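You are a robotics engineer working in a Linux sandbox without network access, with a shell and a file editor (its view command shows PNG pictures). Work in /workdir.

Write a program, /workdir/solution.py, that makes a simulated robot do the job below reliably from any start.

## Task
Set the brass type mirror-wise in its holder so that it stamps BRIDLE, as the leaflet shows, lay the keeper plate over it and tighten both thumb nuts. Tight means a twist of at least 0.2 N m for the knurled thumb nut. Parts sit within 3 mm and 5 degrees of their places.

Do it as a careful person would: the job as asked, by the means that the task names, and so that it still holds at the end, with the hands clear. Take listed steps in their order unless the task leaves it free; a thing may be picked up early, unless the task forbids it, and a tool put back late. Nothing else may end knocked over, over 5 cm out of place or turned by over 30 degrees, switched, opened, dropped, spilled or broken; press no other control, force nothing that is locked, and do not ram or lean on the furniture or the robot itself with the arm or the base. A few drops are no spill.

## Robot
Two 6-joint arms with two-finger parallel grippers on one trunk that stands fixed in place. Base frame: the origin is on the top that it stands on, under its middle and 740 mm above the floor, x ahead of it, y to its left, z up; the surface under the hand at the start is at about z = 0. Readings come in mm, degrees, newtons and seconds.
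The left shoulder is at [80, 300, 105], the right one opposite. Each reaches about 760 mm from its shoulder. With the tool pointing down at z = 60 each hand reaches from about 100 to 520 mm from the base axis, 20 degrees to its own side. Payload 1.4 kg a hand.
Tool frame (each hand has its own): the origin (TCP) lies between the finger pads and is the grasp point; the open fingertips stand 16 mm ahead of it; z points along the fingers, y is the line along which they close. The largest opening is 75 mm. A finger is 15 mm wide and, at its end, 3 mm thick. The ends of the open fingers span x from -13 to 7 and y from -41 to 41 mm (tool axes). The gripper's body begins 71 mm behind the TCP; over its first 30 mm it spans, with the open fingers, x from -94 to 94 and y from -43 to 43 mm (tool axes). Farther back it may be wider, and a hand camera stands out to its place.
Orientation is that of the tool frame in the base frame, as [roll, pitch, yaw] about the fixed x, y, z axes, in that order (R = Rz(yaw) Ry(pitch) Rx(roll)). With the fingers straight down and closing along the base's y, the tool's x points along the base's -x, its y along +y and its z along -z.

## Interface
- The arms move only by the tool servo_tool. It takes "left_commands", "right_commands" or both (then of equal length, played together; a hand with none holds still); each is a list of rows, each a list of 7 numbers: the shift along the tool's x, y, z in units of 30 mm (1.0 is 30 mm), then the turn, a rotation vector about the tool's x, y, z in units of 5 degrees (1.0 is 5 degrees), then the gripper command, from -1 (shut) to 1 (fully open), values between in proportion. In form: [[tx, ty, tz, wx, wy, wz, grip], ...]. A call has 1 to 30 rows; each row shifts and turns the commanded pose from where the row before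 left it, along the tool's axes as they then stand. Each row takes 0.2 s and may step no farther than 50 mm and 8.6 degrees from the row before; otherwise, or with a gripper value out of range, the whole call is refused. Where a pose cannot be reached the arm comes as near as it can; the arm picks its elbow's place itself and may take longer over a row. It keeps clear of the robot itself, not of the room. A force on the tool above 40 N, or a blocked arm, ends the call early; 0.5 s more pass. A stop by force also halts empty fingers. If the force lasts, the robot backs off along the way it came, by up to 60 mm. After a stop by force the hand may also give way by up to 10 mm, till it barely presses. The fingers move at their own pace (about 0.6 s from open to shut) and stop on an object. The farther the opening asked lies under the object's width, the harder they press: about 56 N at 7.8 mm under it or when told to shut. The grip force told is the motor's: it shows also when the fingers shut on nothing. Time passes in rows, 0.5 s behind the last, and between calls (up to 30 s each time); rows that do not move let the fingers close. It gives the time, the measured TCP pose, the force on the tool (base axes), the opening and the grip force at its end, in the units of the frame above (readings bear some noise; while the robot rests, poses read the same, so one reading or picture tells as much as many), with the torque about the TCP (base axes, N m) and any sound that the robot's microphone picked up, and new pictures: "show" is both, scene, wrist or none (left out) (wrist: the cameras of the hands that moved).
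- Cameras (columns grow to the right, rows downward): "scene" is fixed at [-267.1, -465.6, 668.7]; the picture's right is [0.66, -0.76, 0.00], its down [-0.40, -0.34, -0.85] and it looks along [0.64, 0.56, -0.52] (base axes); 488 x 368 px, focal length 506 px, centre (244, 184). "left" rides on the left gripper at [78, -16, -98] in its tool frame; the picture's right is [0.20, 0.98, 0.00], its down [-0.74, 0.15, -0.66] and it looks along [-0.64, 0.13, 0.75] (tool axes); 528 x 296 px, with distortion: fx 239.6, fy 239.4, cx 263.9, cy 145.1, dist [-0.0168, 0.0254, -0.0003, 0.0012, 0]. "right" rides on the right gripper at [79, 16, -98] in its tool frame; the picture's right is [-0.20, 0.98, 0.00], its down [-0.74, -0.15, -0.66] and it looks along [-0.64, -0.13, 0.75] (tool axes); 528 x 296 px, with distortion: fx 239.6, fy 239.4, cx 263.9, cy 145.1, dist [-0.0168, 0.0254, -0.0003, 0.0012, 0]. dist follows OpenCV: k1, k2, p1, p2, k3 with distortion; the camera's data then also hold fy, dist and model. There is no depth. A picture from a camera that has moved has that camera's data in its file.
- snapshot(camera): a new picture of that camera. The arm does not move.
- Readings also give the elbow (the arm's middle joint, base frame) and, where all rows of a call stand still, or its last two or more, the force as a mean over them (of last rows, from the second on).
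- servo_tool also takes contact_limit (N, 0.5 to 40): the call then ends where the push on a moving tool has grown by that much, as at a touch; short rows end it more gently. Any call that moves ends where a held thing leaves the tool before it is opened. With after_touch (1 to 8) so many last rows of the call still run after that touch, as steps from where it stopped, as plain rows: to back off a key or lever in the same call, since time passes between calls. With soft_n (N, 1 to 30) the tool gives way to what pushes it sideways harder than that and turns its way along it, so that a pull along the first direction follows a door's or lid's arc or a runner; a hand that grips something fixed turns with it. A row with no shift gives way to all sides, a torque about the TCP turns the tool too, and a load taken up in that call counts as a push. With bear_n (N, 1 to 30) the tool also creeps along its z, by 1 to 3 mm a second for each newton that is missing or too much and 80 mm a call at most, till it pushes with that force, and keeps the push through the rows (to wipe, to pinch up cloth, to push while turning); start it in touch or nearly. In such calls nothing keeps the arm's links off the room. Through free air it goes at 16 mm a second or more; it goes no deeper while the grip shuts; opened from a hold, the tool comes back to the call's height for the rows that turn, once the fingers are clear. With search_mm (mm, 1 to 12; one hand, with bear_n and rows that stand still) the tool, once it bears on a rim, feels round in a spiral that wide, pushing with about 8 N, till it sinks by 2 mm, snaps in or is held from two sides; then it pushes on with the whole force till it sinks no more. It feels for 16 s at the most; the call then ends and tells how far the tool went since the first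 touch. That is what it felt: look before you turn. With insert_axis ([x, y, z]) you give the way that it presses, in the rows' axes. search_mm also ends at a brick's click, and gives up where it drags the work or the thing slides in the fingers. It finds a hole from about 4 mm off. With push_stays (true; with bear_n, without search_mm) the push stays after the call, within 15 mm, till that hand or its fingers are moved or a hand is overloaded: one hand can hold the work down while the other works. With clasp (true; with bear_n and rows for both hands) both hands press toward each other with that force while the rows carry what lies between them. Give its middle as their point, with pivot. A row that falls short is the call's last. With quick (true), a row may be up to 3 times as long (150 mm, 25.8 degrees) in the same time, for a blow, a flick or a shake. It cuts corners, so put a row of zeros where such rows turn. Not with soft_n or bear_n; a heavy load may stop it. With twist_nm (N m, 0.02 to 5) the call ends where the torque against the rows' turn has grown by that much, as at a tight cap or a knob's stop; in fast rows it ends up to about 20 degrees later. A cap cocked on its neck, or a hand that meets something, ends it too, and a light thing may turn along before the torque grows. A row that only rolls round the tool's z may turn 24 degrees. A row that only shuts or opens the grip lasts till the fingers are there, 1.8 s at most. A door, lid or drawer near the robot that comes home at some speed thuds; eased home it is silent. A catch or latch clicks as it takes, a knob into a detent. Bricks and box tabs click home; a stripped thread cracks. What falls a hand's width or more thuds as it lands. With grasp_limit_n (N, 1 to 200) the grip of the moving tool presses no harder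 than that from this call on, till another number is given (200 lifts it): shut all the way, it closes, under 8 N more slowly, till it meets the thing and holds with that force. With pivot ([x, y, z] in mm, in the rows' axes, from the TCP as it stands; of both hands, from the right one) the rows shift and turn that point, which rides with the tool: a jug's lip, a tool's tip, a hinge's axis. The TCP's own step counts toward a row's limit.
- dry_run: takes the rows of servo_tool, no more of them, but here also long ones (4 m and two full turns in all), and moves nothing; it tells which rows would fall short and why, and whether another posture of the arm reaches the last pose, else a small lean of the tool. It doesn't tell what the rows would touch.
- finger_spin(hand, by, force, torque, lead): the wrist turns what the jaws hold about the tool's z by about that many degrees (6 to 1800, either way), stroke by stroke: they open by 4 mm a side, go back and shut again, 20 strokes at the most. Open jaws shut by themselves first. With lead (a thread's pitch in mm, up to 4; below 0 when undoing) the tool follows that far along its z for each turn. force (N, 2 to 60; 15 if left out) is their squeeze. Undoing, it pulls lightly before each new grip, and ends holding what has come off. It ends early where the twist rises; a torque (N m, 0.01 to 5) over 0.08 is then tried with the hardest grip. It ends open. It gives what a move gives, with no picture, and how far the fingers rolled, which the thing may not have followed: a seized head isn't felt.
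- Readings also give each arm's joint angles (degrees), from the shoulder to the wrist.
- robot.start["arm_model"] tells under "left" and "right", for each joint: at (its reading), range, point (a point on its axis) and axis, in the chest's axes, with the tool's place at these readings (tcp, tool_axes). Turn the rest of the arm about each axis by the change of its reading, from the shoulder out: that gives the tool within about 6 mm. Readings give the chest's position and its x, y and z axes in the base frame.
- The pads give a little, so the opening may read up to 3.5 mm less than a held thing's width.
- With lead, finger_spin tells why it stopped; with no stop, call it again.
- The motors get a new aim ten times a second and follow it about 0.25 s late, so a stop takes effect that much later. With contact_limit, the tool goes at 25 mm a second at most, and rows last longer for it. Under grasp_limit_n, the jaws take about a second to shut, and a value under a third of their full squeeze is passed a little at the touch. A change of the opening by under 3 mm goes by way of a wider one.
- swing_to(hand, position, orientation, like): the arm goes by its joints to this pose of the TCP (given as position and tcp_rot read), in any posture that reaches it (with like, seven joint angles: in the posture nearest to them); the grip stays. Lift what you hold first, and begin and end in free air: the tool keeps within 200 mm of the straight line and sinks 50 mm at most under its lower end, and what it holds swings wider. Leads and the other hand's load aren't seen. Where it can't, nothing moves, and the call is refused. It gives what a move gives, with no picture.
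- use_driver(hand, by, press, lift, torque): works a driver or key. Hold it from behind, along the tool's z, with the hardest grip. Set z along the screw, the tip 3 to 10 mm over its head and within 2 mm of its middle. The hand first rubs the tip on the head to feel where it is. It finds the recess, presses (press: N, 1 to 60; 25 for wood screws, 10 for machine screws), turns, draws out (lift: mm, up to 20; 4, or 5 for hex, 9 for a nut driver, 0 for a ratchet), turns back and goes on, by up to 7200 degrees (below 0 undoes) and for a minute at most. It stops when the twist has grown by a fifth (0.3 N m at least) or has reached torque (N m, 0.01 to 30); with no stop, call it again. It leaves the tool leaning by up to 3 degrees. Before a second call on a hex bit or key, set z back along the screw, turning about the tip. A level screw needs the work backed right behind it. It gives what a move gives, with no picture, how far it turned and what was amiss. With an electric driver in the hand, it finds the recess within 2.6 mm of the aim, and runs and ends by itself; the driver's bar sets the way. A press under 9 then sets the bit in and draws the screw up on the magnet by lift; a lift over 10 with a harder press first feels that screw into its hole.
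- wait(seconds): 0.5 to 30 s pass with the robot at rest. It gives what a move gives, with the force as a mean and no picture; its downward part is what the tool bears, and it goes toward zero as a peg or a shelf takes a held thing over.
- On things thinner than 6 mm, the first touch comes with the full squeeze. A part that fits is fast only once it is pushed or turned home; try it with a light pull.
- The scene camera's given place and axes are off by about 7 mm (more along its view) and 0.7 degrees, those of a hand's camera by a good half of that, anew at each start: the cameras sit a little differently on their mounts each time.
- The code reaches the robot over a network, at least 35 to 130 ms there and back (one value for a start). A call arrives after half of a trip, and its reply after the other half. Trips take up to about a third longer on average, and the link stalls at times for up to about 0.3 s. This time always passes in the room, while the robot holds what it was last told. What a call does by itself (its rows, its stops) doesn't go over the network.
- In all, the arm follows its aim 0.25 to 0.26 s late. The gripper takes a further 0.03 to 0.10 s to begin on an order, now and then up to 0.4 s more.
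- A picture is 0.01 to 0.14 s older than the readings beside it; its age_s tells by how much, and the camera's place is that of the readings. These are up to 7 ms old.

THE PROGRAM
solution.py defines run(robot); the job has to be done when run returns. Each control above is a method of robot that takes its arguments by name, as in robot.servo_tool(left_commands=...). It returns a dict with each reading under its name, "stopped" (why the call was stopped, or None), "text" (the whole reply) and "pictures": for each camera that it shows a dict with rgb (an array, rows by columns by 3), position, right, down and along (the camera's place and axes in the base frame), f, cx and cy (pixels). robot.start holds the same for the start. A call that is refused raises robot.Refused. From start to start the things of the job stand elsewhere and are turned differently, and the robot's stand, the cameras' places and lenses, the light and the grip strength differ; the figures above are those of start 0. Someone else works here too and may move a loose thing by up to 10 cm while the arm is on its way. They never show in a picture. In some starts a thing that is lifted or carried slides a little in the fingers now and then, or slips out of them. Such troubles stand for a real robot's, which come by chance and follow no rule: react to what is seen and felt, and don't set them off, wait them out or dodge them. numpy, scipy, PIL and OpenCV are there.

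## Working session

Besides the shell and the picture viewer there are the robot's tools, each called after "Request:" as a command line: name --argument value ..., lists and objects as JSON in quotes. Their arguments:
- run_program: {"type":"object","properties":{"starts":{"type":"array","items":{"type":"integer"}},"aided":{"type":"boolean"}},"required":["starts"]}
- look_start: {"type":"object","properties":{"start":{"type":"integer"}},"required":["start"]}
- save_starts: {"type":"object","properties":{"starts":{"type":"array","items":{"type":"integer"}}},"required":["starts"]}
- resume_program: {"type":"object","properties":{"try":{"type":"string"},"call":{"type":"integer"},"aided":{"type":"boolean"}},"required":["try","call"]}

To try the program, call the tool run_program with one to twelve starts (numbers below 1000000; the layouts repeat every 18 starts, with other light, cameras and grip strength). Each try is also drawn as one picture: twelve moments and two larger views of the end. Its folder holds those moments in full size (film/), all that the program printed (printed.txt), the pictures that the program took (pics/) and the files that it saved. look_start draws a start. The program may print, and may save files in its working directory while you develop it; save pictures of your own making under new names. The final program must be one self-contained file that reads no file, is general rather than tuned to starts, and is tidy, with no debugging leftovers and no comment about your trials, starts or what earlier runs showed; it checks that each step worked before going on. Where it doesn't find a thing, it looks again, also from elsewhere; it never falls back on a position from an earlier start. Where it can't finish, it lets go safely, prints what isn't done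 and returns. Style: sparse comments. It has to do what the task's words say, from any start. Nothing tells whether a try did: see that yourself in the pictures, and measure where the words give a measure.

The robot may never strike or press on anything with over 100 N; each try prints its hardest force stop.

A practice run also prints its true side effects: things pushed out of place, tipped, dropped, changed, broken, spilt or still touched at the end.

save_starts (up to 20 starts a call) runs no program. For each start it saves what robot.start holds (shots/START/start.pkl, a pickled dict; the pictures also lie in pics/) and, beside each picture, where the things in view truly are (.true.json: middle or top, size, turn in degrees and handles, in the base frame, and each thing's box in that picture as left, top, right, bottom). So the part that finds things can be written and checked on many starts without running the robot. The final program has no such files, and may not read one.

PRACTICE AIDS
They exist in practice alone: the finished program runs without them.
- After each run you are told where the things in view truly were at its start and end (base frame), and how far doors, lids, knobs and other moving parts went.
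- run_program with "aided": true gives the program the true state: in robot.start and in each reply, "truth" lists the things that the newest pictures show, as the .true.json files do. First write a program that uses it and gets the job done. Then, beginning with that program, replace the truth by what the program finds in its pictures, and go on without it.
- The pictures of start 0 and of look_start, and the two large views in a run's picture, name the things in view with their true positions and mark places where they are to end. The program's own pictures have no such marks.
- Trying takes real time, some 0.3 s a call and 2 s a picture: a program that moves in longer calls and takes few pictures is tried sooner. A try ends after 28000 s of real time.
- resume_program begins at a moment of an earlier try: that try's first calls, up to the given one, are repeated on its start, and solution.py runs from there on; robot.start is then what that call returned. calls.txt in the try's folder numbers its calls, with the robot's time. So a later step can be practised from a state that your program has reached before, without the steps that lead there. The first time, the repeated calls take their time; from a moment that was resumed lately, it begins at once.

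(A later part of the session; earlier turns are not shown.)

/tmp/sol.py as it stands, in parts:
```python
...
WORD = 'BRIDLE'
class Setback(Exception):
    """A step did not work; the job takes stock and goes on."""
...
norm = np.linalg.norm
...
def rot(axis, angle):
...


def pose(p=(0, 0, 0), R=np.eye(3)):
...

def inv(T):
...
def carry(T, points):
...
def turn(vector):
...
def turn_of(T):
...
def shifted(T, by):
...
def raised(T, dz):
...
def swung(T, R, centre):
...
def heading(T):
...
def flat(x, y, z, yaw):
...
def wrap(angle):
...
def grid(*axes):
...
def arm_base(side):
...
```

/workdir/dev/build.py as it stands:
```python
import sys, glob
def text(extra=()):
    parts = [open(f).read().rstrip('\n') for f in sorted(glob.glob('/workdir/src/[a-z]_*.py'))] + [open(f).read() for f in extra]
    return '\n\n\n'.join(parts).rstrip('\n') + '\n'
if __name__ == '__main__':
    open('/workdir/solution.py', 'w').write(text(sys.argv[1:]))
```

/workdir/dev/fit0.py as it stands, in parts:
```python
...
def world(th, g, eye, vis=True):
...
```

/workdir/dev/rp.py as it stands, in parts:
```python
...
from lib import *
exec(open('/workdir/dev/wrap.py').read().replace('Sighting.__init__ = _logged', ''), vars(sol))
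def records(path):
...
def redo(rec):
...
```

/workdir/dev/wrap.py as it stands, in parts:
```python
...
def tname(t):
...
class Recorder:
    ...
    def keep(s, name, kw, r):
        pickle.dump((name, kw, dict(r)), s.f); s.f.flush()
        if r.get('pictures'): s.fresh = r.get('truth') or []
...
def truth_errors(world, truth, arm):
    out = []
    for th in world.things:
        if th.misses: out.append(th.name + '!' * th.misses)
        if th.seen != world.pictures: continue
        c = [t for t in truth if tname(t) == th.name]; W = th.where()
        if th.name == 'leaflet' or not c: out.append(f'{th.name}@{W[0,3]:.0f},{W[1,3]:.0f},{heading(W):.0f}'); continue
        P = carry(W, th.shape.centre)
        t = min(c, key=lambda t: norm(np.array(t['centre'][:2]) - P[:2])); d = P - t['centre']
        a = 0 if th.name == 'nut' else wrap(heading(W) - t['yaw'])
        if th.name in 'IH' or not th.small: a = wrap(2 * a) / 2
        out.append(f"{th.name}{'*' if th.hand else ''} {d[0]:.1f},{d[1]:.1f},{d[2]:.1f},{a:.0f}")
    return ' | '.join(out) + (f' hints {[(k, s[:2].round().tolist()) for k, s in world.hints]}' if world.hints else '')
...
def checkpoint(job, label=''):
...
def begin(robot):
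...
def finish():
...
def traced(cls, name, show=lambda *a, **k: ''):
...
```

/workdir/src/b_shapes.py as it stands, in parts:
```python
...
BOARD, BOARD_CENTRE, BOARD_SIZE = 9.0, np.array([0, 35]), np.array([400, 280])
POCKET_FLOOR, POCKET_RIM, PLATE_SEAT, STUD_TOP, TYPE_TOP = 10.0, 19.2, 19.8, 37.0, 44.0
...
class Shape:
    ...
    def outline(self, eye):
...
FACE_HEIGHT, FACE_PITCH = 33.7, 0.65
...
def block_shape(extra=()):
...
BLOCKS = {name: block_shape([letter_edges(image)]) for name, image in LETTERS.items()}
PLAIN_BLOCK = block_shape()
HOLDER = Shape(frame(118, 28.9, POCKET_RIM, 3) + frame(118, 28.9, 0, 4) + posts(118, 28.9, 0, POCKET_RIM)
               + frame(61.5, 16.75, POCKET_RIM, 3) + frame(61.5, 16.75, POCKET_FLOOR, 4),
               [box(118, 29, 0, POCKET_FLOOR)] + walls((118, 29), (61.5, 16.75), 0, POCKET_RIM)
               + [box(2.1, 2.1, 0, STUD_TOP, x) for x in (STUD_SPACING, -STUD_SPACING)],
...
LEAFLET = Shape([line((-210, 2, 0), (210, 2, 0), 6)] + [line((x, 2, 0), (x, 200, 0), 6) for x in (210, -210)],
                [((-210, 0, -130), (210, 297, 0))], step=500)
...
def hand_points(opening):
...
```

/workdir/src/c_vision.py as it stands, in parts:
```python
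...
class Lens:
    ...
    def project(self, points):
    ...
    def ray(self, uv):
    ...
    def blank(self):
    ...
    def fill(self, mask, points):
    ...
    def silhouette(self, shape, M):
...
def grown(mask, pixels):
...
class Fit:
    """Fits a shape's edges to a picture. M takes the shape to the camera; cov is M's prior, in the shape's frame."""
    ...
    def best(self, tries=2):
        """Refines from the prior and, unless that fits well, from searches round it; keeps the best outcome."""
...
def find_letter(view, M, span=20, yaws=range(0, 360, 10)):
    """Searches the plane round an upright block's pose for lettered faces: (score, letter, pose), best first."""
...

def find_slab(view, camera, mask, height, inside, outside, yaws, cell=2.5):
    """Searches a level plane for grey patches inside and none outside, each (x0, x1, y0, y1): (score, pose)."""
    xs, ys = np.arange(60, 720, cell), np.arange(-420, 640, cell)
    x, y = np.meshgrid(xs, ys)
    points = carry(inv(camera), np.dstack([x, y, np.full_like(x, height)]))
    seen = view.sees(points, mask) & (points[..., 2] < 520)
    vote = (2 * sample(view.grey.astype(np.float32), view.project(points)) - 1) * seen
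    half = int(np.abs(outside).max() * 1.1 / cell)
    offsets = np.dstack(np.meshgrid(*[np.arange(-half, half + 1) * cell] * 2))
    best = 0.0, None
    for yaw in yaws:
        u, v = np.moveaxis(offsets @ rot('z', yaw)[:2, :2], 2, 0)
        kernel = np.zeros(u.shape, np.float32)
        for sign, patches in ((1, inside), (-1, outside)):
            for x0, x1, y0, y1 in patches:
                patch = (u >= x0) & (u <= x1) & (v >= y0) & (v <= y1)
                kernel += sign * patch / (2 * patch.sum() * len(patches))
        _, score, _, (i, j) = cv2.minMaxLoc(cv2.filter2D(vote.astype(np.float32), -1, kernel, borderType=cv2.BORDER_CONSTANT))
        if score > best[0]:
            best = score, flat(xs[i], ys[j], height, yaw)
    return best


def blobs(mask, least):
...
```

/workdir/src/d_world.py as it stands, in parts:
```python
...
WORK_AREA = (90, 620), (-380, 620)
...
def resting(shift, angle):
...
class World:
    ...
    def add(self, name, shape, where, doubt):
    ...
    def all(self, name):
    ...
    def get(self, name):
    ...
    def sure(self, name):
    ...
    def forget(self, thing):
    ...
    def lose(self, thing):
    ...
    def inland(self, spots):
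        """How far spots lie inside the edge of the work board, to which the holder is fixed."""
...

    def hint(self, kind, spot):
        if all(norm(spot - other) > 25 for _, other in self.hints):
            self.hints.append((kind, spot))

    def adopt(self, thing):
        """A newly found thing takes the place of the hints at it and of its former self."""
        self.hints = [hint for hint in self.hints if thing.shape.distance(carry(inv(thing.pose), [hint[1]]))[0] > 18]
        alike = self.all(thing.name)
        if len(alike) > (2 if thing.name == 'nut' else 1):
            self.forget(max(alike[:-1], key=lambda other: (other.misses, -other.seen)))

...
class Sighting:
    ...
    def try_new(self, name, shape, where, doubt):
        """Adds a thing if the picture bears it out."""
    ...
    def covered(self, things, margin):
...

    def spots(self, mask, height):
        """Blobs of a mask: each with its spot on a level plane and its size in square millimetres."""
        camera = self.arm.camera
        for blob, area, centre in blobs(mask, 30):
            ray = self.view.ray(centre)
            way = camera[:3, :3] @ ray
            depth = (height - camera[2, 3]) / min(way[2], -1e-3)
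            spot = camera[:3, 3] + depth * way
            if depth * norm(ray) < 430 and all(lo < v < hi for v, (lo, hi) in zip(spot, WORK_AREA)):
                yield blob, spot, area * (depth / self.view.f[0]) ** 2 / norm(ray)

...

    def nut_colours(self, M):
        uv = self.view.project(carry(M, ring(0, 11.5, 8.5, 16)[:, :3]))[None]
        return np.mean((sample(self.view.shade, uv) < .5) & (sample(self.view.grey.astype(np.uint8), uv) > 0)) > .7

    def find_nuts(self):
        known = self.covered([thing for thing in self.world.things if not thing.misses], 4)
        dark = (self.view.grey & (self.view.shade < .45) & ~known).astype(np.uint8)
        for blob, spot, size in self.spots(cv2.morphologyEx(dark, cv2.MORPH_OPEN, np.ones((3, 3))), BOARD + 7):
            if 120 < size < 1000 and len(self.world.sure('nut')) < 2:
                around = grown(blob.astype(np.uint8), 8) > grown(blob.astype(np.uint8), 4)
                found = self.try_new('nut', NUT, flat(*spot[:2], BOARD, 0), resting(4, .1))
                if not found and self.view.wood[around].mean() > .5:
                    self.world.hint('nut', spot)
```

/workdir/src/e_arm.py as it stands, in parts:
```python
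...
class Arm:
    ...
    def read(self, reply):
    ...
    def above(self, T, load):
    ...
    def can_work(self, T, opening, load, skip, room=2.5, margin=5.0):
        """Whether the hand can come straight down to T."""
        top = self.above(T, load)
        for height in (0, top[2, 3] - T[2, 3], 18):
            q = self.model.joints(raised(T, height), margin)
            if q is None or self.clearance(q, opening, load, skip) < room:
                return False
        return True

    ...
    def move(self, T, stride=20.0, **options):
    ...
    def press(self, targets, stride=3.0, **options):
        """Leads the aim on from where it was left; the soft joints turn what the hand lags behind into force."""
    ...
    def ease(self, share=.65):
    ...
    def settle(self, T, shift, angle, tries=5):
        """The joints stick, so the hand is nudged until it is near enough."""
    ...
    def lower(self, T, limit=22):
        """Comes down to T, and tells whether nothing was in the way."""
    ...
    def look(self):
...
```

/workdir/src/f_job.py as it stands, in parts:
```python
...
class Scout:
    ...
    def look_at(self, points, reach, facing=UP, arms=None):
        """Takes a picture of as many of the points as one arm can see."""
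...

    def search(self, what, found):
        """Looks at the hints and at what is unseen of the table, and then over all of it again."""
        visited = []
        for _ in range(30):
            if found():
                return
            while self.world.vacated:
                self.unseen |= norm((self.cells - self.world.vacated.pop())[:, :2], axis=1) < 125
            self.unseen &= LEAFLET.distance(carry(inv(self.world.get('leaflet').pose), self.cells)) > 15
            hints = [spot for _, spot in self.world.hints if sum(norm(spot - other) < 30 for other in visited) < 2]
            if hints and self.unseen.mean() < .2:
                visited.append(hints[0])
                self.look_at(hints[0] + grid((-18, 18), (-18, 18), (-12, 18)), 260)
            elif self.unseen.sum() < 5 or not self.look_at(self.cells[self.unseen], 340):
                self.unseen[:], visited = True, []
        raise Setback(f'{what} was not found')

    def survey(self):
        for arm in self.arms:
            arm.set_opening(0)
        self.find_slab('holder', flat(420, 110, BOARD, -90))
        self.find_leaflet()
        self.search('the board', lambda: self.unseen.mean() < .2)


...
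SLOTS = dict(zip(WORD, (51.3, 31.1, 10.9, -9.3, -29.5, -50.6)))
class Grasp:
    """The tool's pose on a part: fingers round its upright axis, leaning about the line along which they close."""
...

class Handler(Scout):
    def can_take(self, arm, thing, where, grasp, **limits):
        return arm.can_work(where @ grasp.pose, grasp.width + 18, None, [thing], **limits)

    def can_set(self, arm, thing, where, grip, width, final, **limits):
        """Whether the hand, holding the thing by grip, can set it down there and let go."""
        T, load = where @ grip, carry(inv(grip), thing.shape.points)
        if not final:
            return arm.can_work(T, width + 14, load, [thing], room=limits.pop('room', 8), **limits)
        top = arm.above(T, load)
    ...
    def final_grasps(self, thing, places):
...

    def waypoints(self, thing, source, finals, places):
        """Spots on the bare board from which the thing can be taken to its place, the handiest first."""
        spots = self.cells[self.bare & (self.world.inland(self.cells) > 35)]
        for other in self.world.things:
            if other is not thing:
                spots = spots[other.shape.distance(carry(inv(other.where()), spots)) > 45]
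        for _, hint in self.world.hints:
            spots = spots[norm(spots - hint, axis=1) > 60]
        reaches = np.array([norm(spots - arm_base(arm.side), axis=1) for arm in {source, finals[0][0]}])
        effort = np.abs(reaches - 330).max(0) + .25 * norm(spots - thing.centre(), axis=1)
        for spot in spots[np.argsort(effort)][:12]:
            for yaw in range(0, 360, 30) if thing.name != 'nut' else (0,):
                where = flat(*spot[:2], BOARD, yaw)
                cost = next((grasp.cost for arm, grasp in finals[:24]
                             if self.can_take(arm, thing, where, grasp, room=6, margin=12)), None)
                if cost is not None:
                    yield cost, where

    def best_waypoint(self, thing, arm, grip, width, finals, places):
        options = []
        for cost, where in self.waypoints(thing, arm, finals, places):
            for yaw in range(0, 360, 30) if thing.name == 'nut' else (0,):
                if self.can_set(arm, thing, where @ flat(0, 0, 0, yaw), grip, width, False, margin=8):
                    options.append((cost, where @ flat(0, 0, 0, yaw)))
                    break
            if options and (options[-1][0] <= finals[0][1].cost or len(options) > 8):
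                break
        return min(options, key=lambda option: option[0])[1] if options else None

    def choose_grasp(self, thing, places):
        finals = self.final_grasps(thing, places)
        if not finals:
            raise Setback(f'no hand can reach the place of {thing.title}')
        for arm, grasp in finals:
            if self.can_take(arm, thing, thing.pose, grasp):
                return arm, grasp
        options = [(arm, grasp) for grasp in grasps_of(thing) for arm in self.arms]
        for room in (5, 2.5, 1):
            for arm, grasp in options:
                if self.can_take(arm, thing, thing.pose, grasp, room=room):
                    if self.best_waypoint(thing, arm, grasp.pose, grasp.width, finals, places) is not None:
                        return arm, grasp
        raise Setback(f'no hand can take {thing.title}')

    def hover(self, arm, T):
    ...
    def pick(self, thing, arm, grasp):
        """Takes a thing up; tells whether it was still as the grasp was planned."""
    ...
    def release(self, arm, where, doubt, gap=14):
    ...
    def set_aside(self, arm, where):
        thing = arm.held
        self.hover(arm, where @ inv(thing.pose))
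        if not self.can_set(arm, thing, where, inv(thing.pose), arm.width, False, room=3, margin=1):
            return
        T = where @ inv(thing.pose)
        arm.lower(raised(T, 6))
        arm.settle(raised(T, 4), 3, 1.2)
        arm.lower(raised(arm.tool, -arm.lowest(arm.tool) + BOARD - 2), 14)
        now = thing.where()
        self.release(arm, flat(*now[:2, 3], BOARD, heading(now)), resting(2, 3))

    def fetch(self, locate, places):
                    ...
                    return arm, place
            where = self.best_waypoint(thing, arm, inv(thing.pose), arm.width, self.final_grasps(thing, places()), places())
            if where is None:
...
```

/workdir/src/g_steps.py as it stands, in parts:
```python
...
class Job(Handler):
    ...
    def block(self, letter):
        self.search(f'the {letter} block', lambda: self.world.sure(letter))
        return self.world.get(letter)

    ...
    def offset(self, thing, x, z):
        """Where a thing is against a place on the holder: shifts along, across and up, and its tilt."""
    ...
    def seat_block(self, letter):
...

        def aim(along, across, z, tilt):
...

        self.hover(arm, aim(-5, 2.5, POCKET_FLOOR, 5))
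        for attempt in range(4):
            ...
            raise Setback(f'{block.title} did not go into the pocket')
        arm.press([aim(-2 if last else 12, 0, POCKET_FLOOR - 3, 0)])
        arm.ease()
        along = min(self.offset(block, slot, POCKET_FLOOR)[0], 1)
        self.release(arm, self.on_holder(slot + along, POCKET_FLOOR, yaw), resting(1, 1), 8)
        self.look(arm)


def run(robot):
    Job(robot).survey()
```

```bash
cd /workdir; python3 - <<'E'
p='src/b_shapes.py'; s=open(p).read()
s=s.replace('''PLAIN_BLOCK = block_shape()
''','''PLAIN_BLOCK = block_shape()
BLOCK_RESTS = [pose((*-(R @ PLAIN_BLOCK.centre)[:2], -(PLAIN_BLOCK.points @ R[2]).min()), R)
               for R in (np.eye(3), rot('y', 90), rot('x', 102.8), rot('x', 180))]
''')
open(p,'w').write(s)

p='src/c_vision.py'; s=open(p).read()
s=s.replace('''def find_slab(view, camera''','''def outline_match(view, M, blob):
    """How well a block's brass sides cover a blob when laid over its middle, and the pixels they had to move."""
    brass, face = view.silhouette(PLAIN_BLOCK, M), view.blank()
    if inv(M)[2, 3] > FACE_HEIGHT:
        view.fill(face, carry(M, grid((-10, 10), (-11, 11), (32,))))
    rows, columns = np.nonzero(brass & ~face)
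    if not len(rows):
        return 0, np.zeros(2)
    shift = np.round(np.mean(np.nonzero(blob), 1) - (rows.mean(), columns.mean())).astype(int)
    brass, counts = np.roll(brass, shift, (0, 1)) > 0, np.roll(face, shift, (0, 1)) == 0
    return (brass & blob & counts).sum() / ((brass | blob) & counts).sum(), shift[::-1]


def find_slab(view, camera''')
open(p,'w').write(s)

p='src/d_world.py'; s=open(p).read()
s=s.replace('''    def hint(self, kind, spot):''','''    def ground(self, spots):
        return BOARD * (self.inland(spots) > 0)

    def hint(self, kind, spot):''')
s=s.replace("        if len(alike) > (2 if thing.name == 'nut' else 1):","        if len(alike) > (2 if thing.name in ('nut', 'block') else 1):")
old=s[s.index("    def spots(self"):s.index("    def nut_colours")]
new='''    def on_level(self, uv, height):
        way = self.arm.camera[:3, :3] @ self.view.ray(uv)
        return self.arm.camera[:3, 3] + way * (height - self.arm.camera[2, 3]) / min(way[2], -1e-3)

    def spots(self, mask, height):
        """Blobs of a mask: each with its spot at that height over the ground and its size in square millimetres."""
        for blob, area, centre in blobs(mask, 30):
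            spot = self.on_level(centre, self.world.ground(self.on_level(centre, BOARD + height)) + height)
            distance = norm(spot - self.arm.camera[:3, 3])
            if distance < 430 and all(lo < v < hi for v, (lo, hi) in zip(spot, WORK_AREA)):
                yield blob, spot, area * (distance / self.view.f[0]) ** 2 / norm(self.view.ray(centre)) ** 3

    def find_blocks(self):
        known = self.covered([thing for thing in self.world.things if not thing.misses and thing.name != 'holder'], 3)
        brass = cv2.morphologyEx((self.view.brass & ~known).astype(np.uint8), cv2.MORPH_CLOSE, np.ones((5, 5)))
        for blob, spot, size in self.spots(brass, 15):
            if size > 150 and not self.find_upright(spot) and not self.find_lying(blob, spot, known):
                self.world.hint('block', spot)

    def find_upright(self, spot):
        camera = self.arm.camera
        for score, letter, M in find_letter(self.view, inv(camera) @ flat(*spot[:2], spot[2] - 15, 0))[:2]:
            former = self.world.get(letter)
            if score > .65 and not (former and (former.hand or former.seen == self.world.pictures)):
                if self.try_new(letter, BLOCKS[letter], camera @ M, resting(2, 5)):
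                    return True
        return False

    def find_lying(self, blob, spot, known):
        """Tries the ways a block can rest against a blob that is wholly in sight."""
        back, around = inv(self.arm.camera), grown(blob.astype(np.uint8), 2) > 0
        if norm(carry(back, spot)) > 290 or (around & np.pad(known[1:-1, 1:-1], 1, constant_values=True)).any():
            return False
        middle, options = self.view.project(carry(back, spot)), []
        for rest, yaw in itertools.product(BLOCK_RESTS, range(0, 360, 15)):
            where = flat(*spot[:2], spot[2] - 15, yaw) @ rest
            match, shift = outline_match(self.view, back @ where, blob)
            options.append((match, shifted(where, self.on_level(middle + shift, spot[2]) - spot)))
        fitted = []
        for _, where in sorted(options, key=lambda option: -option[0])[:6]:
            axes = np.kron(np.eye(2), where[:3, :3].T)
            fit = Fit(self.view, PLAIN_BLOCK, back @ where, axes * np.square([3, 3, 2, 2, 2, 8]) @ axes.T).best()
            fitted.append((fit.support + outline_match(self.view, fit.M, blob)[0], self.arm.camera @ fit.M, where))
        score, found, where = max(fitted, key=lambda option: option[0])
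        if score < 1.4 or where[2, 2] > .5:
            return False
        spin = turn_of(found @ inv(where))[2]
        where = swung(shifted(where, np.r_[(found - where)[:2, 3], 0]), rot('z', spin), found[:3, 3])
        return self.try_new('block', PLAIN_BLOCK, where, np.array([3, 3, 1, 1.5, 1.5, 4]))

'''
s=s.replace(old,new)
s=s.replace("np.ones((3, 3))), BOARD + 7):","np.ones((3, 3))), 7):")
s=s.replace("flat(*spot[:2], BOARD, 0), resting(4, .1))","flat(*spot[:2], spot[2] - 7, 0), resting(4, .1))")
open(p,'w').write(s)

p='src/e_arm.py'; s=open(p).read()
s=s.replace('''        top = self.above(T, load)
        for height in (0, top''','''        top, hand = self.above(T, load), self.outline(T, opening, None)
        if (hand[:, 2] < self.world.ground(hand) + 1).any():
            return False
        for height in (0, top''')
open(p,'w').write(s)

p='src/f_job.py'; s=open(p).read()
old=s[s.index("    def search(self"):s.index("    def survey")]
new='''    def search(self, what, found, last_resort=lambda: False):
        """Looks at the hints and at what is unseen of the table, and then over all of it again."""
        visited = []
        for _ in range(40):
            if found():
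                return
            while self.world.vacated:
                self.unseen |= norm((self.cells - self.world.vacated.pop())[:, :2], axis=1) < 125
            self.unseen &= LEAFLET.distance(carry(inv(self.world.get('leaflet').pose), self.cells)) > 15
            hints = [spot for _, spot in self.world.hints if sum(norm(spot - other) < 30 for other in visited) < 2]
            if hints and self.unseen.mean() < .25:
                visited.append(hints[0])
                self.look_at(hints[0] + grid((-22, 22), (-22, 22), (-12, 18)), 260)
            elif self.unseen.sum() < 5 or not self.look_at(self.cells[self.unseen], 340):
                if not last_resort():
                    self.unseen[:] = True
                visited = []
        raise Setback(f'{what} was not found')

'''
s=s.replace(old,new)
s=s.replace('''class Handler(Scout):
''','''def righting_grasps(block):
    """Grasps of a lying block that lean toward its head, each with how it rests when the hand leans the other way."""
    up, floor = block.pose[2, :3], carry(block.pose, block.shape.points)[:, 2].min()
    tilt = np.degrees(np.arccos(np.clip(up[2], -1, 1)))
    yaws, width = ((0, 180), 22) if abs(up[0]) > .7 else ((90, 270), 20)
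    for (lean, back), yaw, sign in itertools.product(((38, 40), (33, 40), (38, 33), (27, 40)), yaws, (1, -1)):
        grasp = Grasp(yaw, sign * (tilt - lean), width, 0)
        grasp.pose[:3, 3] = (0, 0, 21.5 if width == 22 else 17) - grasp.pose[:3, :3] @ (0, 0, 10)
        if abs((block.pose @ grasp.pose)[2, 2] + np.cos(np.radians(lean))) < .05:
            lowest = carry(block.pose @ grasp.pose, hand_points(width + 18))[:, 2].min()
            grasp.pose[:3, 3] += up * max(0, floor + 3 - lowest)
            rest = pose(R=turn(-sign * (tilt - lean - back) * grasp.pose[:3, 1]))
            yield grasp, raised(rest, -carry(rest, block.shape.points)[:, 2].min())


class Handler(Scout):
''')
old=s[s.index("    def waypoints(self"):s.index("    def best_waypoint")]
new='''    def free_spots(self, thing, arms):
        """Spots on the bare board, the handiest for these arms first."""
        spots = self.cells[self.bare & (self.world.inland(self.cells) > 45)]
        for other in self.world.things:
            if other is not thing:
                spots = spots[other.shape.distance(carry(inv(other.where()), spots)) > 45]
        for _, hint in self.world.hints:
            spots = spots[norm(spots - hint, axis=1) > 60]
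        reaches = np.array([norm(spots - arm_base(arm.side), axis=1) for arm in arms])
        return spots[np.argsort(np.abs(reaches - 330).max(0) + .25 * norm(spots - thing.centre(), axis=1))]

    def resting_place(self, thing, arm, grip, width, rest=np.eye(4)):
        for spot, yaw in itertools.product(self.free_spots(thing, [arm])[:60:3], range(0, 360, 30)):
            where = flat(*spot[:2], BOARD, yaw) @ rest
            if self.can_set(arm, thing, where, grip, width, False, room=4, margin=8):
                return where
        return None

    def waypoints(self, thing, source, finals):
        """Poses on the board from which the thing can be taken to its place, with the cost of that grasp."""
        for spot in self.free_spots(thing, [source, finals[0][0]])[:12]:
            for yaw in range(0, 360, 30) if thing.name != 'nut' else (0,):
                where = flat(*spot[:2], BOARD, yaw)
                cost = next((grasp.cost for arm, grasp in finals[:24]
                             if self.can_take(arm, thing, where, grasp, room=6, margin=12)), None)
                if cost is not None:
                    yield cost, where

'''
s=s.replace(old,new)
s=s.replace("def best_waypoint(self, thing, arm, grip, width, finals, places):","def best_waypoint(self, thing, arm, grip, width, finals):")
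s=s.replace("self.waypoints(thing, arm, finals, places)","self.waypoints(thing, arm, finals)")
s=s.replace("grasp.width, finals, places) is not None","grasp.width, finals) is not None")
s=s.replace("self.final_grasps(thing, places()), places())","self.final_grasps(thing, places()))")
s=s.replace('''        now = thing.where()
        self.release(arm, flat(*now[:2, 3], BOARD, heading(now)), resting(2, 3))
''','''        arm.ease()
        now = thing.where()
        self.release(arm, flat(*now[:2, 3], BOARD, heading(now)), resting(2, 3))

    def stand_up(self):
        """Rolls a lying block back toward its foot; tells whether there was one."""
        if not self.world.sure('block'):
            return False
        block = max(self.world.sure('block'), key=lambda other: other.seen)
        arms = sorted(self.arms, key=lambda arm: norm(block.centre() - arm_base(arm.side)))
        for room, (grasp, rest), arm in itertools.product((4, 1.5), list(righting_grasps(block)), arms):
            if self.can_take(arm, block, block.pose, grasp, room=room):
                where = self.resting_place(block, arm, grasp.pose, grasp.width, rest)
                if where is not None:
                    if self.pick(block, arm, grasp):
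                        self.set_aside(arm, where)
                        self.world.lose(block)
                    return True
        raise Setback('no hand can take the block that lies on its side')
''')
s=s.replace('''        if not self.can_set(arm, thing, where, inv(thing.pose), arm.width, False, room=3, margin=1):
            return
''','''        if not self.can_set(arm, thing, where, inv(thing.pose), arm.width, False, room=1, margin=1):
            raise Setback(f'something was in the way of setting {thing.title} down')
''')
open(p,'w').write(s)

p='src/g_steps.py'; s=open(p).read()
s=s.replace("lambda: self.world.sure(letter))\n        return","lambda: self.world.sure(letter), self.stand_up)\n        return")
old=s[s.index("        self.hover(arm, aim(-5"):s.index("        arm.press([aim(-2 if last")]
new='''        self.hover(arm, aim(-7, 3, POCKET_FLOOR, 8))
        for _ in range(3):
            arm.settle(aim(-7, 3, TYPE_TOP + 9, 8), 2.5, 2)
            arm.lower(aim(-7, 3, POCKET_RIM + 9, 8))
            self.look(arm)
            arm.settle(aim(-7, 3, POCKET_RIM + 6, 8), 2, 1.5, 4)
            along = 10 if last else -6
            arm.aim = arm.reading
            arm.press([aim(along, 3, POCKET_RIM + 4, 8), aim(along, 2, POCKET_RIM - 6, 8), aim(along, -15, POCKET_RIM - 6, 7),
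                       aim(along / 2, -10, POCKET_FLOOR - 4, 3), aim(0, 0, POCKET_FLOOR - 6, 0)], 4)
            if self.offset(block, slot, POCKET_FLOOR)[2] < 3:
                break
            arm.ease(1)
        else:
            raise Setback(f'{block.title} did not go into the pocket')
'''
s=s.replace(old,new)
s=s.replace("aim(-2 if last else 12, 0, POCKET_FLOOR - 3, 0)])","aim(-4 if last else 16, 0, POCKET_FLOOR - 3, 0)], 4)")
s=s.replace('''

def run(robot):''','''
    def insist(self, step, *arguments):
        for tries_left in range(7, -1, -1):
            try:
                return step(*arguments)
            except Setback as setback:
                if not tries_left:
                    raise
                print(f'Trying again: {setback}.')


def run(robot):''')
open(p,'w').write(s)

p='dev/wrap.py'; s=open(p).read()
s=s.replace("pickle.dump((name, kw, dict(r)), s.f)","pickle.dump((name, kw, dict(r, real=time.time())), s.f)")
s=s.replace("c = [t for t in truth if tname(t) == th.name]; W","c = [t for t in truth if tname(t) == th.name or th.name == 'block' and 'letter' in t['name']]; W")
s+="traced(Handler, 'stand_up')\n"
open(p,'w').write(s)
E
cat > dev/x4.py <<'E'
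def run(robot):
    robot = begin(robot)
    try:
        job = Job(robot); job.survey(); checkpoint(job)
        for letter in WORD:
            job.insist(job.seat_block, letter); checkpoint(job, letter)
            print({l: job.offset(job.world.get(l), SLOTS[l], POCKET_FLOOR) for l in WORD[:WORD.index(letter) + 1] if job.world.get(l)})
    except Exception: traceback.print_exc(file=sys.stdout)
    finish()
E
cd dev; python3 - <<'E'
from rp import *
R=records('/workdir/runs/011_start2/sight.pkl')
for rec in R:
    t=time.time(); S=redo(rec); print(rec[0], f'{time.time()-t:.1f}', sol.truth_errors(S.world, rec[4], S.arm)[:200])
w=S.world
for k,rest in enumerate(BLOCK_RESTS[1:]):
    b=w.add('block',PLAIN_BLOCK,flat(409,-134,9,30)@rest,np.ones(6))
    for g,r in righting_grasps(b):
        T=b.pose@g.pose; hp=carry(g.pose,hand_points(20)); tip=hp[np.abs(hp[:,0])<11]; S_=r@g.pose
        print(k,'tool z',T[:3,2],'low',carry(T,hand_points(40))[:,2].min().round(1),'min zblock',hp[:,2].min().round(1),'rest tilt',turn_of(r),'tool z at rest',S_[:3,2],'low',carry(S_,hand_points(36))[:,2].min().round(1))
    w.forget(b)
E
```

```text
0 0.5 
0 0.6 
5 1.2 holder 1.1,5.0,-0.5,1 | leaflet@584,94,-90 | nut -2.7,7.0,-0.2,0 hints [('block', [427.0, -105.0]), ('block', [453.0, 321.0])]
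7 0.4 I -2.5,4.5,-0.1,1 | nut -0.0,5.0,-0.2,0 hints [('block', [427.0, -105.0]), ('block', [453.0, 321.0])]
9 0.6 holder -0.6,5.5,-0.5,1 | L -1.0,3.4,-0.1,2 hints [('block', [427.0, -105.0]), ('block', [453.0, 321.0]), ('block', [312.0, 373.0])]
12 0.5 D 6.9,-2.3,-0.1,-2 | R -0.1,4.3,-0.1,-2 | P 2.0,4.0,-0.1,-2 hints [('block', [427.0, -105.0]), ('block', [453.0, 321.0])]
14 0.5 nut -0.6,1.1,-0.1,0 | D 4.8,1.6,-0.1,-1 | R 1.1,4.4,-0.1,-1 | P 2.2,4.4,-0.1,-1 | T 1.2,2.0,-0.1,-1 hints [('block', [427.0, -105.0])]
16 0.3  hints [('block', [427.0, -105.0])]
18 0.5 holder 0.0,2.2,-0.6,-0 | leaflet@583,87,-90 | E -0.7,1.7,-0.1,1 hints [('block', [427.0, -105.0])]
20 0.4 R 1.3,3.9,-0.1,-1 | P 2.2,3.8,-0.1,-1 hints [('block', [427.0, -105.0])]
22 1.1 I -1.6,2.0,-0.1,-0 | nut -2.5,1.7,-0.2,0 hints [('block', [429.0, -111.0]), ('block', [323.0, -211.0])]
24 0.5 I -1.5,1.9,-0.1,-0 | nut -2.5,1.3,-0.2,0 | B -0.7,2.3,-0.1,-1 hints [('block', [323.0, -211.0])]
26 0.5 holder -0.2,2.8,-0.6,-0 | leaflet@583,87,-90 | I -1.7,1.9,-0.1,-0 | nut -2.4,1.1,-0.2,0 | E -0.8,1.9,-0.2,1 | B -1.0,2.5,-0.1,-0 hints [('block', [323.0, -211.0])]
0 tool z [-0.53 -0.31 -0.79] low 12.0 min zblock 12.3 rest tilt [ 0. 12.  0.] tool z at rest [ 0.64  0.   -0.77] low 14.4
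0 tool z [-0.53 -0.31 -0.79] low 12.0 min zblock -13.8 rest tilt [ 0. 12.  0.] tool z at rest [ 0.64 -0.   -0.77] low 11.4
0 tool z [-0.47 -0.27 -0.84] low 12.0 min zblock 12.4 rest tilt [ 0. 17.  0.] tool z at rest [ 0.64  0.   -0.77] low 14.9
0 tool z [-0.47 -0.27 -0.84] low 12.0 min zblock -23.0 rest tilt [ 0. 17.  0.] tool z at rest [ 0.64 -0.   -0.77] low 11.9
0 tool z [-0.53 -0.31 -0.79] low 12.0 min zblock 12.3 rest tilt [ 0. 19.  0.] tool z at rest [ 0.54  0.   -0.84] low 15.4
0 tool z [-0.53 -0.31 -0.79] low 12.0 min zblock -13.8 rest tilt [ 0. 19.  0.] tool z at rest [ 0.54 -0.   -0.84] low 15.4
0 tool z [-0.39 -0.23 -0.89] low 12.0 min zblock 12.5 rest tilt [ 0. 23.  0.] tool z at rest [ 0.64  0.   -0.77] low 15.2
0 tool z [-0.39 -0.23 -0.89] low 12.0 min zblock -33.7 rest tilt [ 0. 23.  0.] tool z at rest [ 0.64 -0.   -0.77] low 12.1
1 tool z [-0.31  0.53 -0.79] low 14.0 min zblock -41.2 rest tilt [24.8 -0.   0. ] tool z at rest [-0.   -0.64 -0.77] low 10.0
1 tool z [-0.31  0.53 -0.79] low 14.0 min zblock 8.1 rest tilt [24.8 -0.   0. ] tool z at rest [-0.   -0.64 -0.77] low 13.0
1 tool z [-0.27  0.47 -0.84] low 14.2 min zblock -49.5 rest tilt [29.8 -0.   0. ] tool z at rest [-0.   -0.64 -0.77] low 10.5
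1 tool z [-0.27  0.47 -0.84] low 14.2 min zblock 8.4 rest tilt [29.8 -0.   0. ] tool z at rest [-0.   -0.64 -0.77] low 13.6
1 tool z [-0.31  0.53 -0.79] low 14.0 min zblock -41.2 rest tilt [31.8 -0.   0. ] tool z at rest [-0.   -0.54 -0.84] low 14.0
1 tool z [-0.31  0.53 -0.79] low 14.0 min zblock 8.1 rest tilt [31.8 -0.   0. ] tool z at rest [-0.   -0.54 -0.84] low 14.0
1 tool z [-0.23  0.39 -0.89] low 14.5 min zblock -58.7 rest tilt [35.8 -0.   0. ] tool z at rest [-0.   -0.64 -0.77] low 11.0
1 tool z [-0.23  0.39 -0.89] low 14.5 min zblock 8.7 rest tilt [35.8 -0.   0. ] tool z at rest [-0.   -0.64 -0.77] low 14.1
2 tool z [-0.31  0.53 -0.79] low 16.8 min zblock -90.5 rest tilt [102.  -0.   0.] tool z at rest [-0.   -0.64 -0.77] low 2.0
2 tool z [ 0.31 -0.53 -0.79] low 16.8 min zblock -37.0 rest tilt [-102.    0.   -0.] tool z at rest [ 0.    0.64 -0.77] low 5.1
2 tool z [ 0.31 -0.53 -0.79] low 16.8 min zblock -90.5 rest tilt [-102.    0.   -0.] tool z at rest [ 0.    0.64 -0.77] low 2.0
2 tool z [-0.31  0.53 -0.79] low 16.8 min zblock -37.0 rest tilt [102.  -0.   0.] tool z at rest [-0.   -0.64 -0.77] low 5.1
2 tool z [-0.27  0.47 -0.84] low 17.0 min zblock -87.0 rest tilt [107.  -0.   0.] tool z at rest [-0.   -0.64 -0.77] low 2.6
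2 tool z [ 0.27 -0.47 -0.84] low 17.0 min zblock -39.6 rest tilt [-107.    0.   -0.] tool z at rest [ 0.    0.64 -0.77] low 5.7
2 tool z [ 0.27 -0.47 -0.84] low 17.0 min zblock -87.0 rest tilt [-107.    0.   -0.] tool z at rest [ 0.    0.64 -0.77] low 2.6
2 tool z [-0.27  0.47 -0.84] low 17.0 min zblock -39.6 rest tilt [107.  -0.   0.] tool z at rest [-0.   -0.64 -0.77] low 5.7
2 tool z [-0.31  0.53 -0.79] low 16.8 min zblock -90.5 rest tilt [109.  -0.   0.] tool z at rest [-0.   -0.54 -0.84] low 6.3
2 tool z [ 0.31 -0.53 -0.79] low 16.8 min zblock -37.0 rest tilt [-109.    0.   -0.] tool z at rest [ 0.    0.54 -0.84] low 6.3
2 tool z [ 0.31 -0.53 -0.79] low 16.8 min zblock -90.5 rest tilt [-109.    0.   -0.] tool z at rest [ 0.    0.54 -0.84] low 6.3
2 tool z [-0.31  0.53 -0.79] low 16.8 min zblock -37.0 rest tilt [109.  -0.   0.] tool z at rest [-0.   -0.54 -0.84] low 6.3
2 tool z [-0.23  0.39 -0.89] low 17.3 min zblock -81.8 rest tilt [113.  -0.   0.] tool z at rest [-0.   -0.64 -0.77] low 3.7
2 tool z [ 0.23 -0.39 -0.89] low 17.3 min zblock -42.3 rest tilt [-113.    0.   -0.] tool z at rest [ 0.    0.64 -0.77] low 6.7
2 tool z [ 0.23 -0.39 -0.89] low 17.3 min zblock -81.8 rest tilt [-113.    0.   -0.] tool z at rest [ 0.    0.64 -0.77] low 3.7
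2 tool z [-0.23  0.39 -0.89] low 17.3 min zblock -42.3 rest tilt [113.  -0.   0.] tool z at rest [-0.   -0.64 -0.77] low 6.7
```

```bash
cd /workdir; python3 dev/build.py dev/wrap.py dev/x4.py
```

```text
(no output)
```

Request:
run_program --starts '[2]' --aided true

```text
start 2: the program ran to its end; ended at 312 s after 187 calls; force stops 0; side effects: none; picture: runs/012_start2/film.png
truly, at the start (base frame, mm): brass letter b block middle [428.0, -115.0, 26.0], turned 82.0 degrees; brass letter r block middle [316.0, 341.0, 26.0], turned 145.0 degrees; brass letter i block middle [445.0, -179.0, 26.0], turned -45.0 degrees; brass letter d block middle [504.0, 454.0, 26.0], turned -58.0 degrees; brass letter l block middle [277.0, 49.0, 26.0], turned -31.0 degrees; brass letter e block middle [544.0, 30.0, 26.0], turned -6.0 degrees; slotted keeper plate middle [335.0, 135.0, 23.0], turned -90.0 degrees; knurled thumb nut middle [547.0, 305.0, 15.0], turned 160.0 degrees; knurled thumb nut middle [483.0, -306.0, 15.0], turned -112.0 degrees; brass letter t block middle [460.0, 320.0, 26.0], turned -97.0 degrees; brass letter h block middle [320.0, -220.0, 26.0], turned -84.0 degrees; brass letter p block middle [320.0, 390.0, 26.0], turned -95.0 degrees; steel type holder middle [465.0, 85.0, 28.0], turned -90.0 degrees; brass type work board middle [500.0, 85.0, 10.0], turned -90.0 degrees; brass type leaflet middle [679.0, 85.0, 142.0], turned -90.0 degrees
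truly, at the end (base frame, mm): brass letter b block middle [465.0, 34.0, 36.0], turned -90.0 degrees; brass letter r block middle [465.0, 54.0, 36.0], turned -90.0 degrees; brass letter i block middle [465.0, 74.0, 36.0], turned -90.0 degrees; brass letter d block middle [465.0, 94.0, 36.0], turned -90.0 degrees; brass letter l block middle [466.0, 114.0, 36.0], turned -90.0 degrees; brass letter e block middle [465.0, 135.0, 36.0], turned -91.0 degrees; slotted keeper plate middle [326.0, 135.0, 23.0], turned -86.0 degrees; knurled thumb nut middle [483.0, -306.0, 15.0], turned -111.0 degrees; steel type holder middle [465.0, 85.0, 28.0], turned -90.0 degrees; brass type work board middle [500.0, 85.0, 10.0], turned -90.0 degrees; brass type leaflet middle [679.0, 85.0, 142.0], turned -90.0 degrees; brass letter h block middle [320.0, -220.0, 26.0], turned -84.0 degrees
 array([0.96, 1.97, 0.04, 0.05]), 'I': array([0.21, 0.55, 0.1 , 0.03]), 'D': array([ 0.03,  0.27, -0.02,  0.07]), 'L': array([ 0.87,  0.39, -0.02,  0.01])}
[166] choose_grasp 
[166] pick E left at [545.24  31.17] grasp [  0. -40.   0.] cost 40
  [168] pic 40 l 0.1s leaflet@583,85,-90 | E 1.3,1.2,-0.4,-0 hints [('block', [316.0, -214.0])]
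    [169] move [ 1.19 -0.14 -7.12  0.46  0.17  0.25] -> [-1.56  1.57 -1.45  0.37  0.39 -0.1 ] F [-2.1  0.7 -0.3] 
    [170] move [ -1.56   1.57 -37.26   0.37   0.39  -0.1 ] -> [-0.12  0.81 -1.72  0.19  0.18 -0.04] F [-0.5 -0.8  1. ] {'contact_limit': 22}
    [171] move [-0.12  0.81 -6.72  0.19  0.18 -0.04] -> [ 0.78  0.13  1.83  0.01 -0.11 -0.08] F [-3.5  2.6  0. ] 
    [172] move [ 0.78  0.13  1.83  0.01 -0.11 -0.08] -> [-0.7  -0.2  -0.53  0.1  -0.02 -0.11] F [-1.4  0.1 -0.1] 
    [174] move [ 0.    0.   55.23  0.    0.    0.  ] -> [ 4.2  -2.53 16.64 -1.31 -2.04  0.25] F [-0.4  0.3 -2.1] 
    [175] move [ 0.    0.   17.51  0.    0.    0.  ] -> [-0.3  -0.26 -1.6  -0.   -0.   -0.1 ] F [ 0.3  1.  -2.1] 
  [177] pic 41 l 0.2s holder 1.3,1.8,-0.7,-0 | leaflet@583,85,-90 | E* 1.7,3.4,0.2,-0 | plate 1.6,3.0,-0.6,-1 | L 2.0,1.8,-0.4,-1 hints [('block', [316.0, -214.0])]
    [178] move [-1.21  0.34 -0.47  1.95  0.55 -0.28] -> [ 1.25 -1.05 -2.45  0.29  0.18 -0.01] F [ 1.7  1.7 -0.8] 
    [179] move [  1.27  -1.05 -27.25   0.29   0.18  -0.01] -> [-0.43 -0.26 -5.43  0.08  0.14  0.16] F [ 0.5  0.2 -1.1] {'contact_limit': 22}
  [180] pic 42 l 0.2s holder 1.3,1.7,-0.7,-0 | leaflet@583,85,-90 | E* 1.2,1.5,-0.7,-0 | plate 1.6,3.0,-0.7,-1 hints [('block', [316.0, -214.0])]
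    [181] move [-0.91 -0.05 -8.52 -0.29  0.14 -0.1 ] -> [ 0.12 -0.46  1.8  -0.3   0.06 -0.03] F [-1.   0.5 -0.8] 
    [182] press -> E [-49.38   0.56   9.27] rot [ 0.62 -0.43 -0.12] F [-1.1  0.   1.7] M [0.02 0.03 0.03] 
    [183] press -> E [-51.25   0.97   9.68] rot [ 0.54 -0.36 -0.3 ] F [-0.8 -0.7 -0.2] M [0.04 0.02 0.06] 
    [186] move [ 0.    0.   26.85  0.    0.    0.  ] -> [-0.64 -0.25  2.88  0.08 -0.15 -0.08] F [-2.2  0.  -0.5] 
  [187] pic 43 l 0.1s holder 1.3,1.8,-0.7,-0 | leaflet@583,85,-90 | E 1.9,2.3,-0.3,1 | plate 1.6,3.0,-0.7,-1 hints [('block', [316.0, -214.0])]
== checkpoint 187 E
{'B': array([0.2 , 0.24, 0.04, 0.1 ]), 'R': array([0.94, 1.99, 0.04, 0.06]), 'I': array([0.2 , 0.55, 0.09, 0.05]), 'D': array([ 0.01,  0.27, -0.03,  0.07]), 'L': array([ 0.49,  0.51, -0.08,  0.03]), 'E': array([0.01, 0.33, 0.02, 0.02])}
calls 187 real 885s of which robot 861s
```

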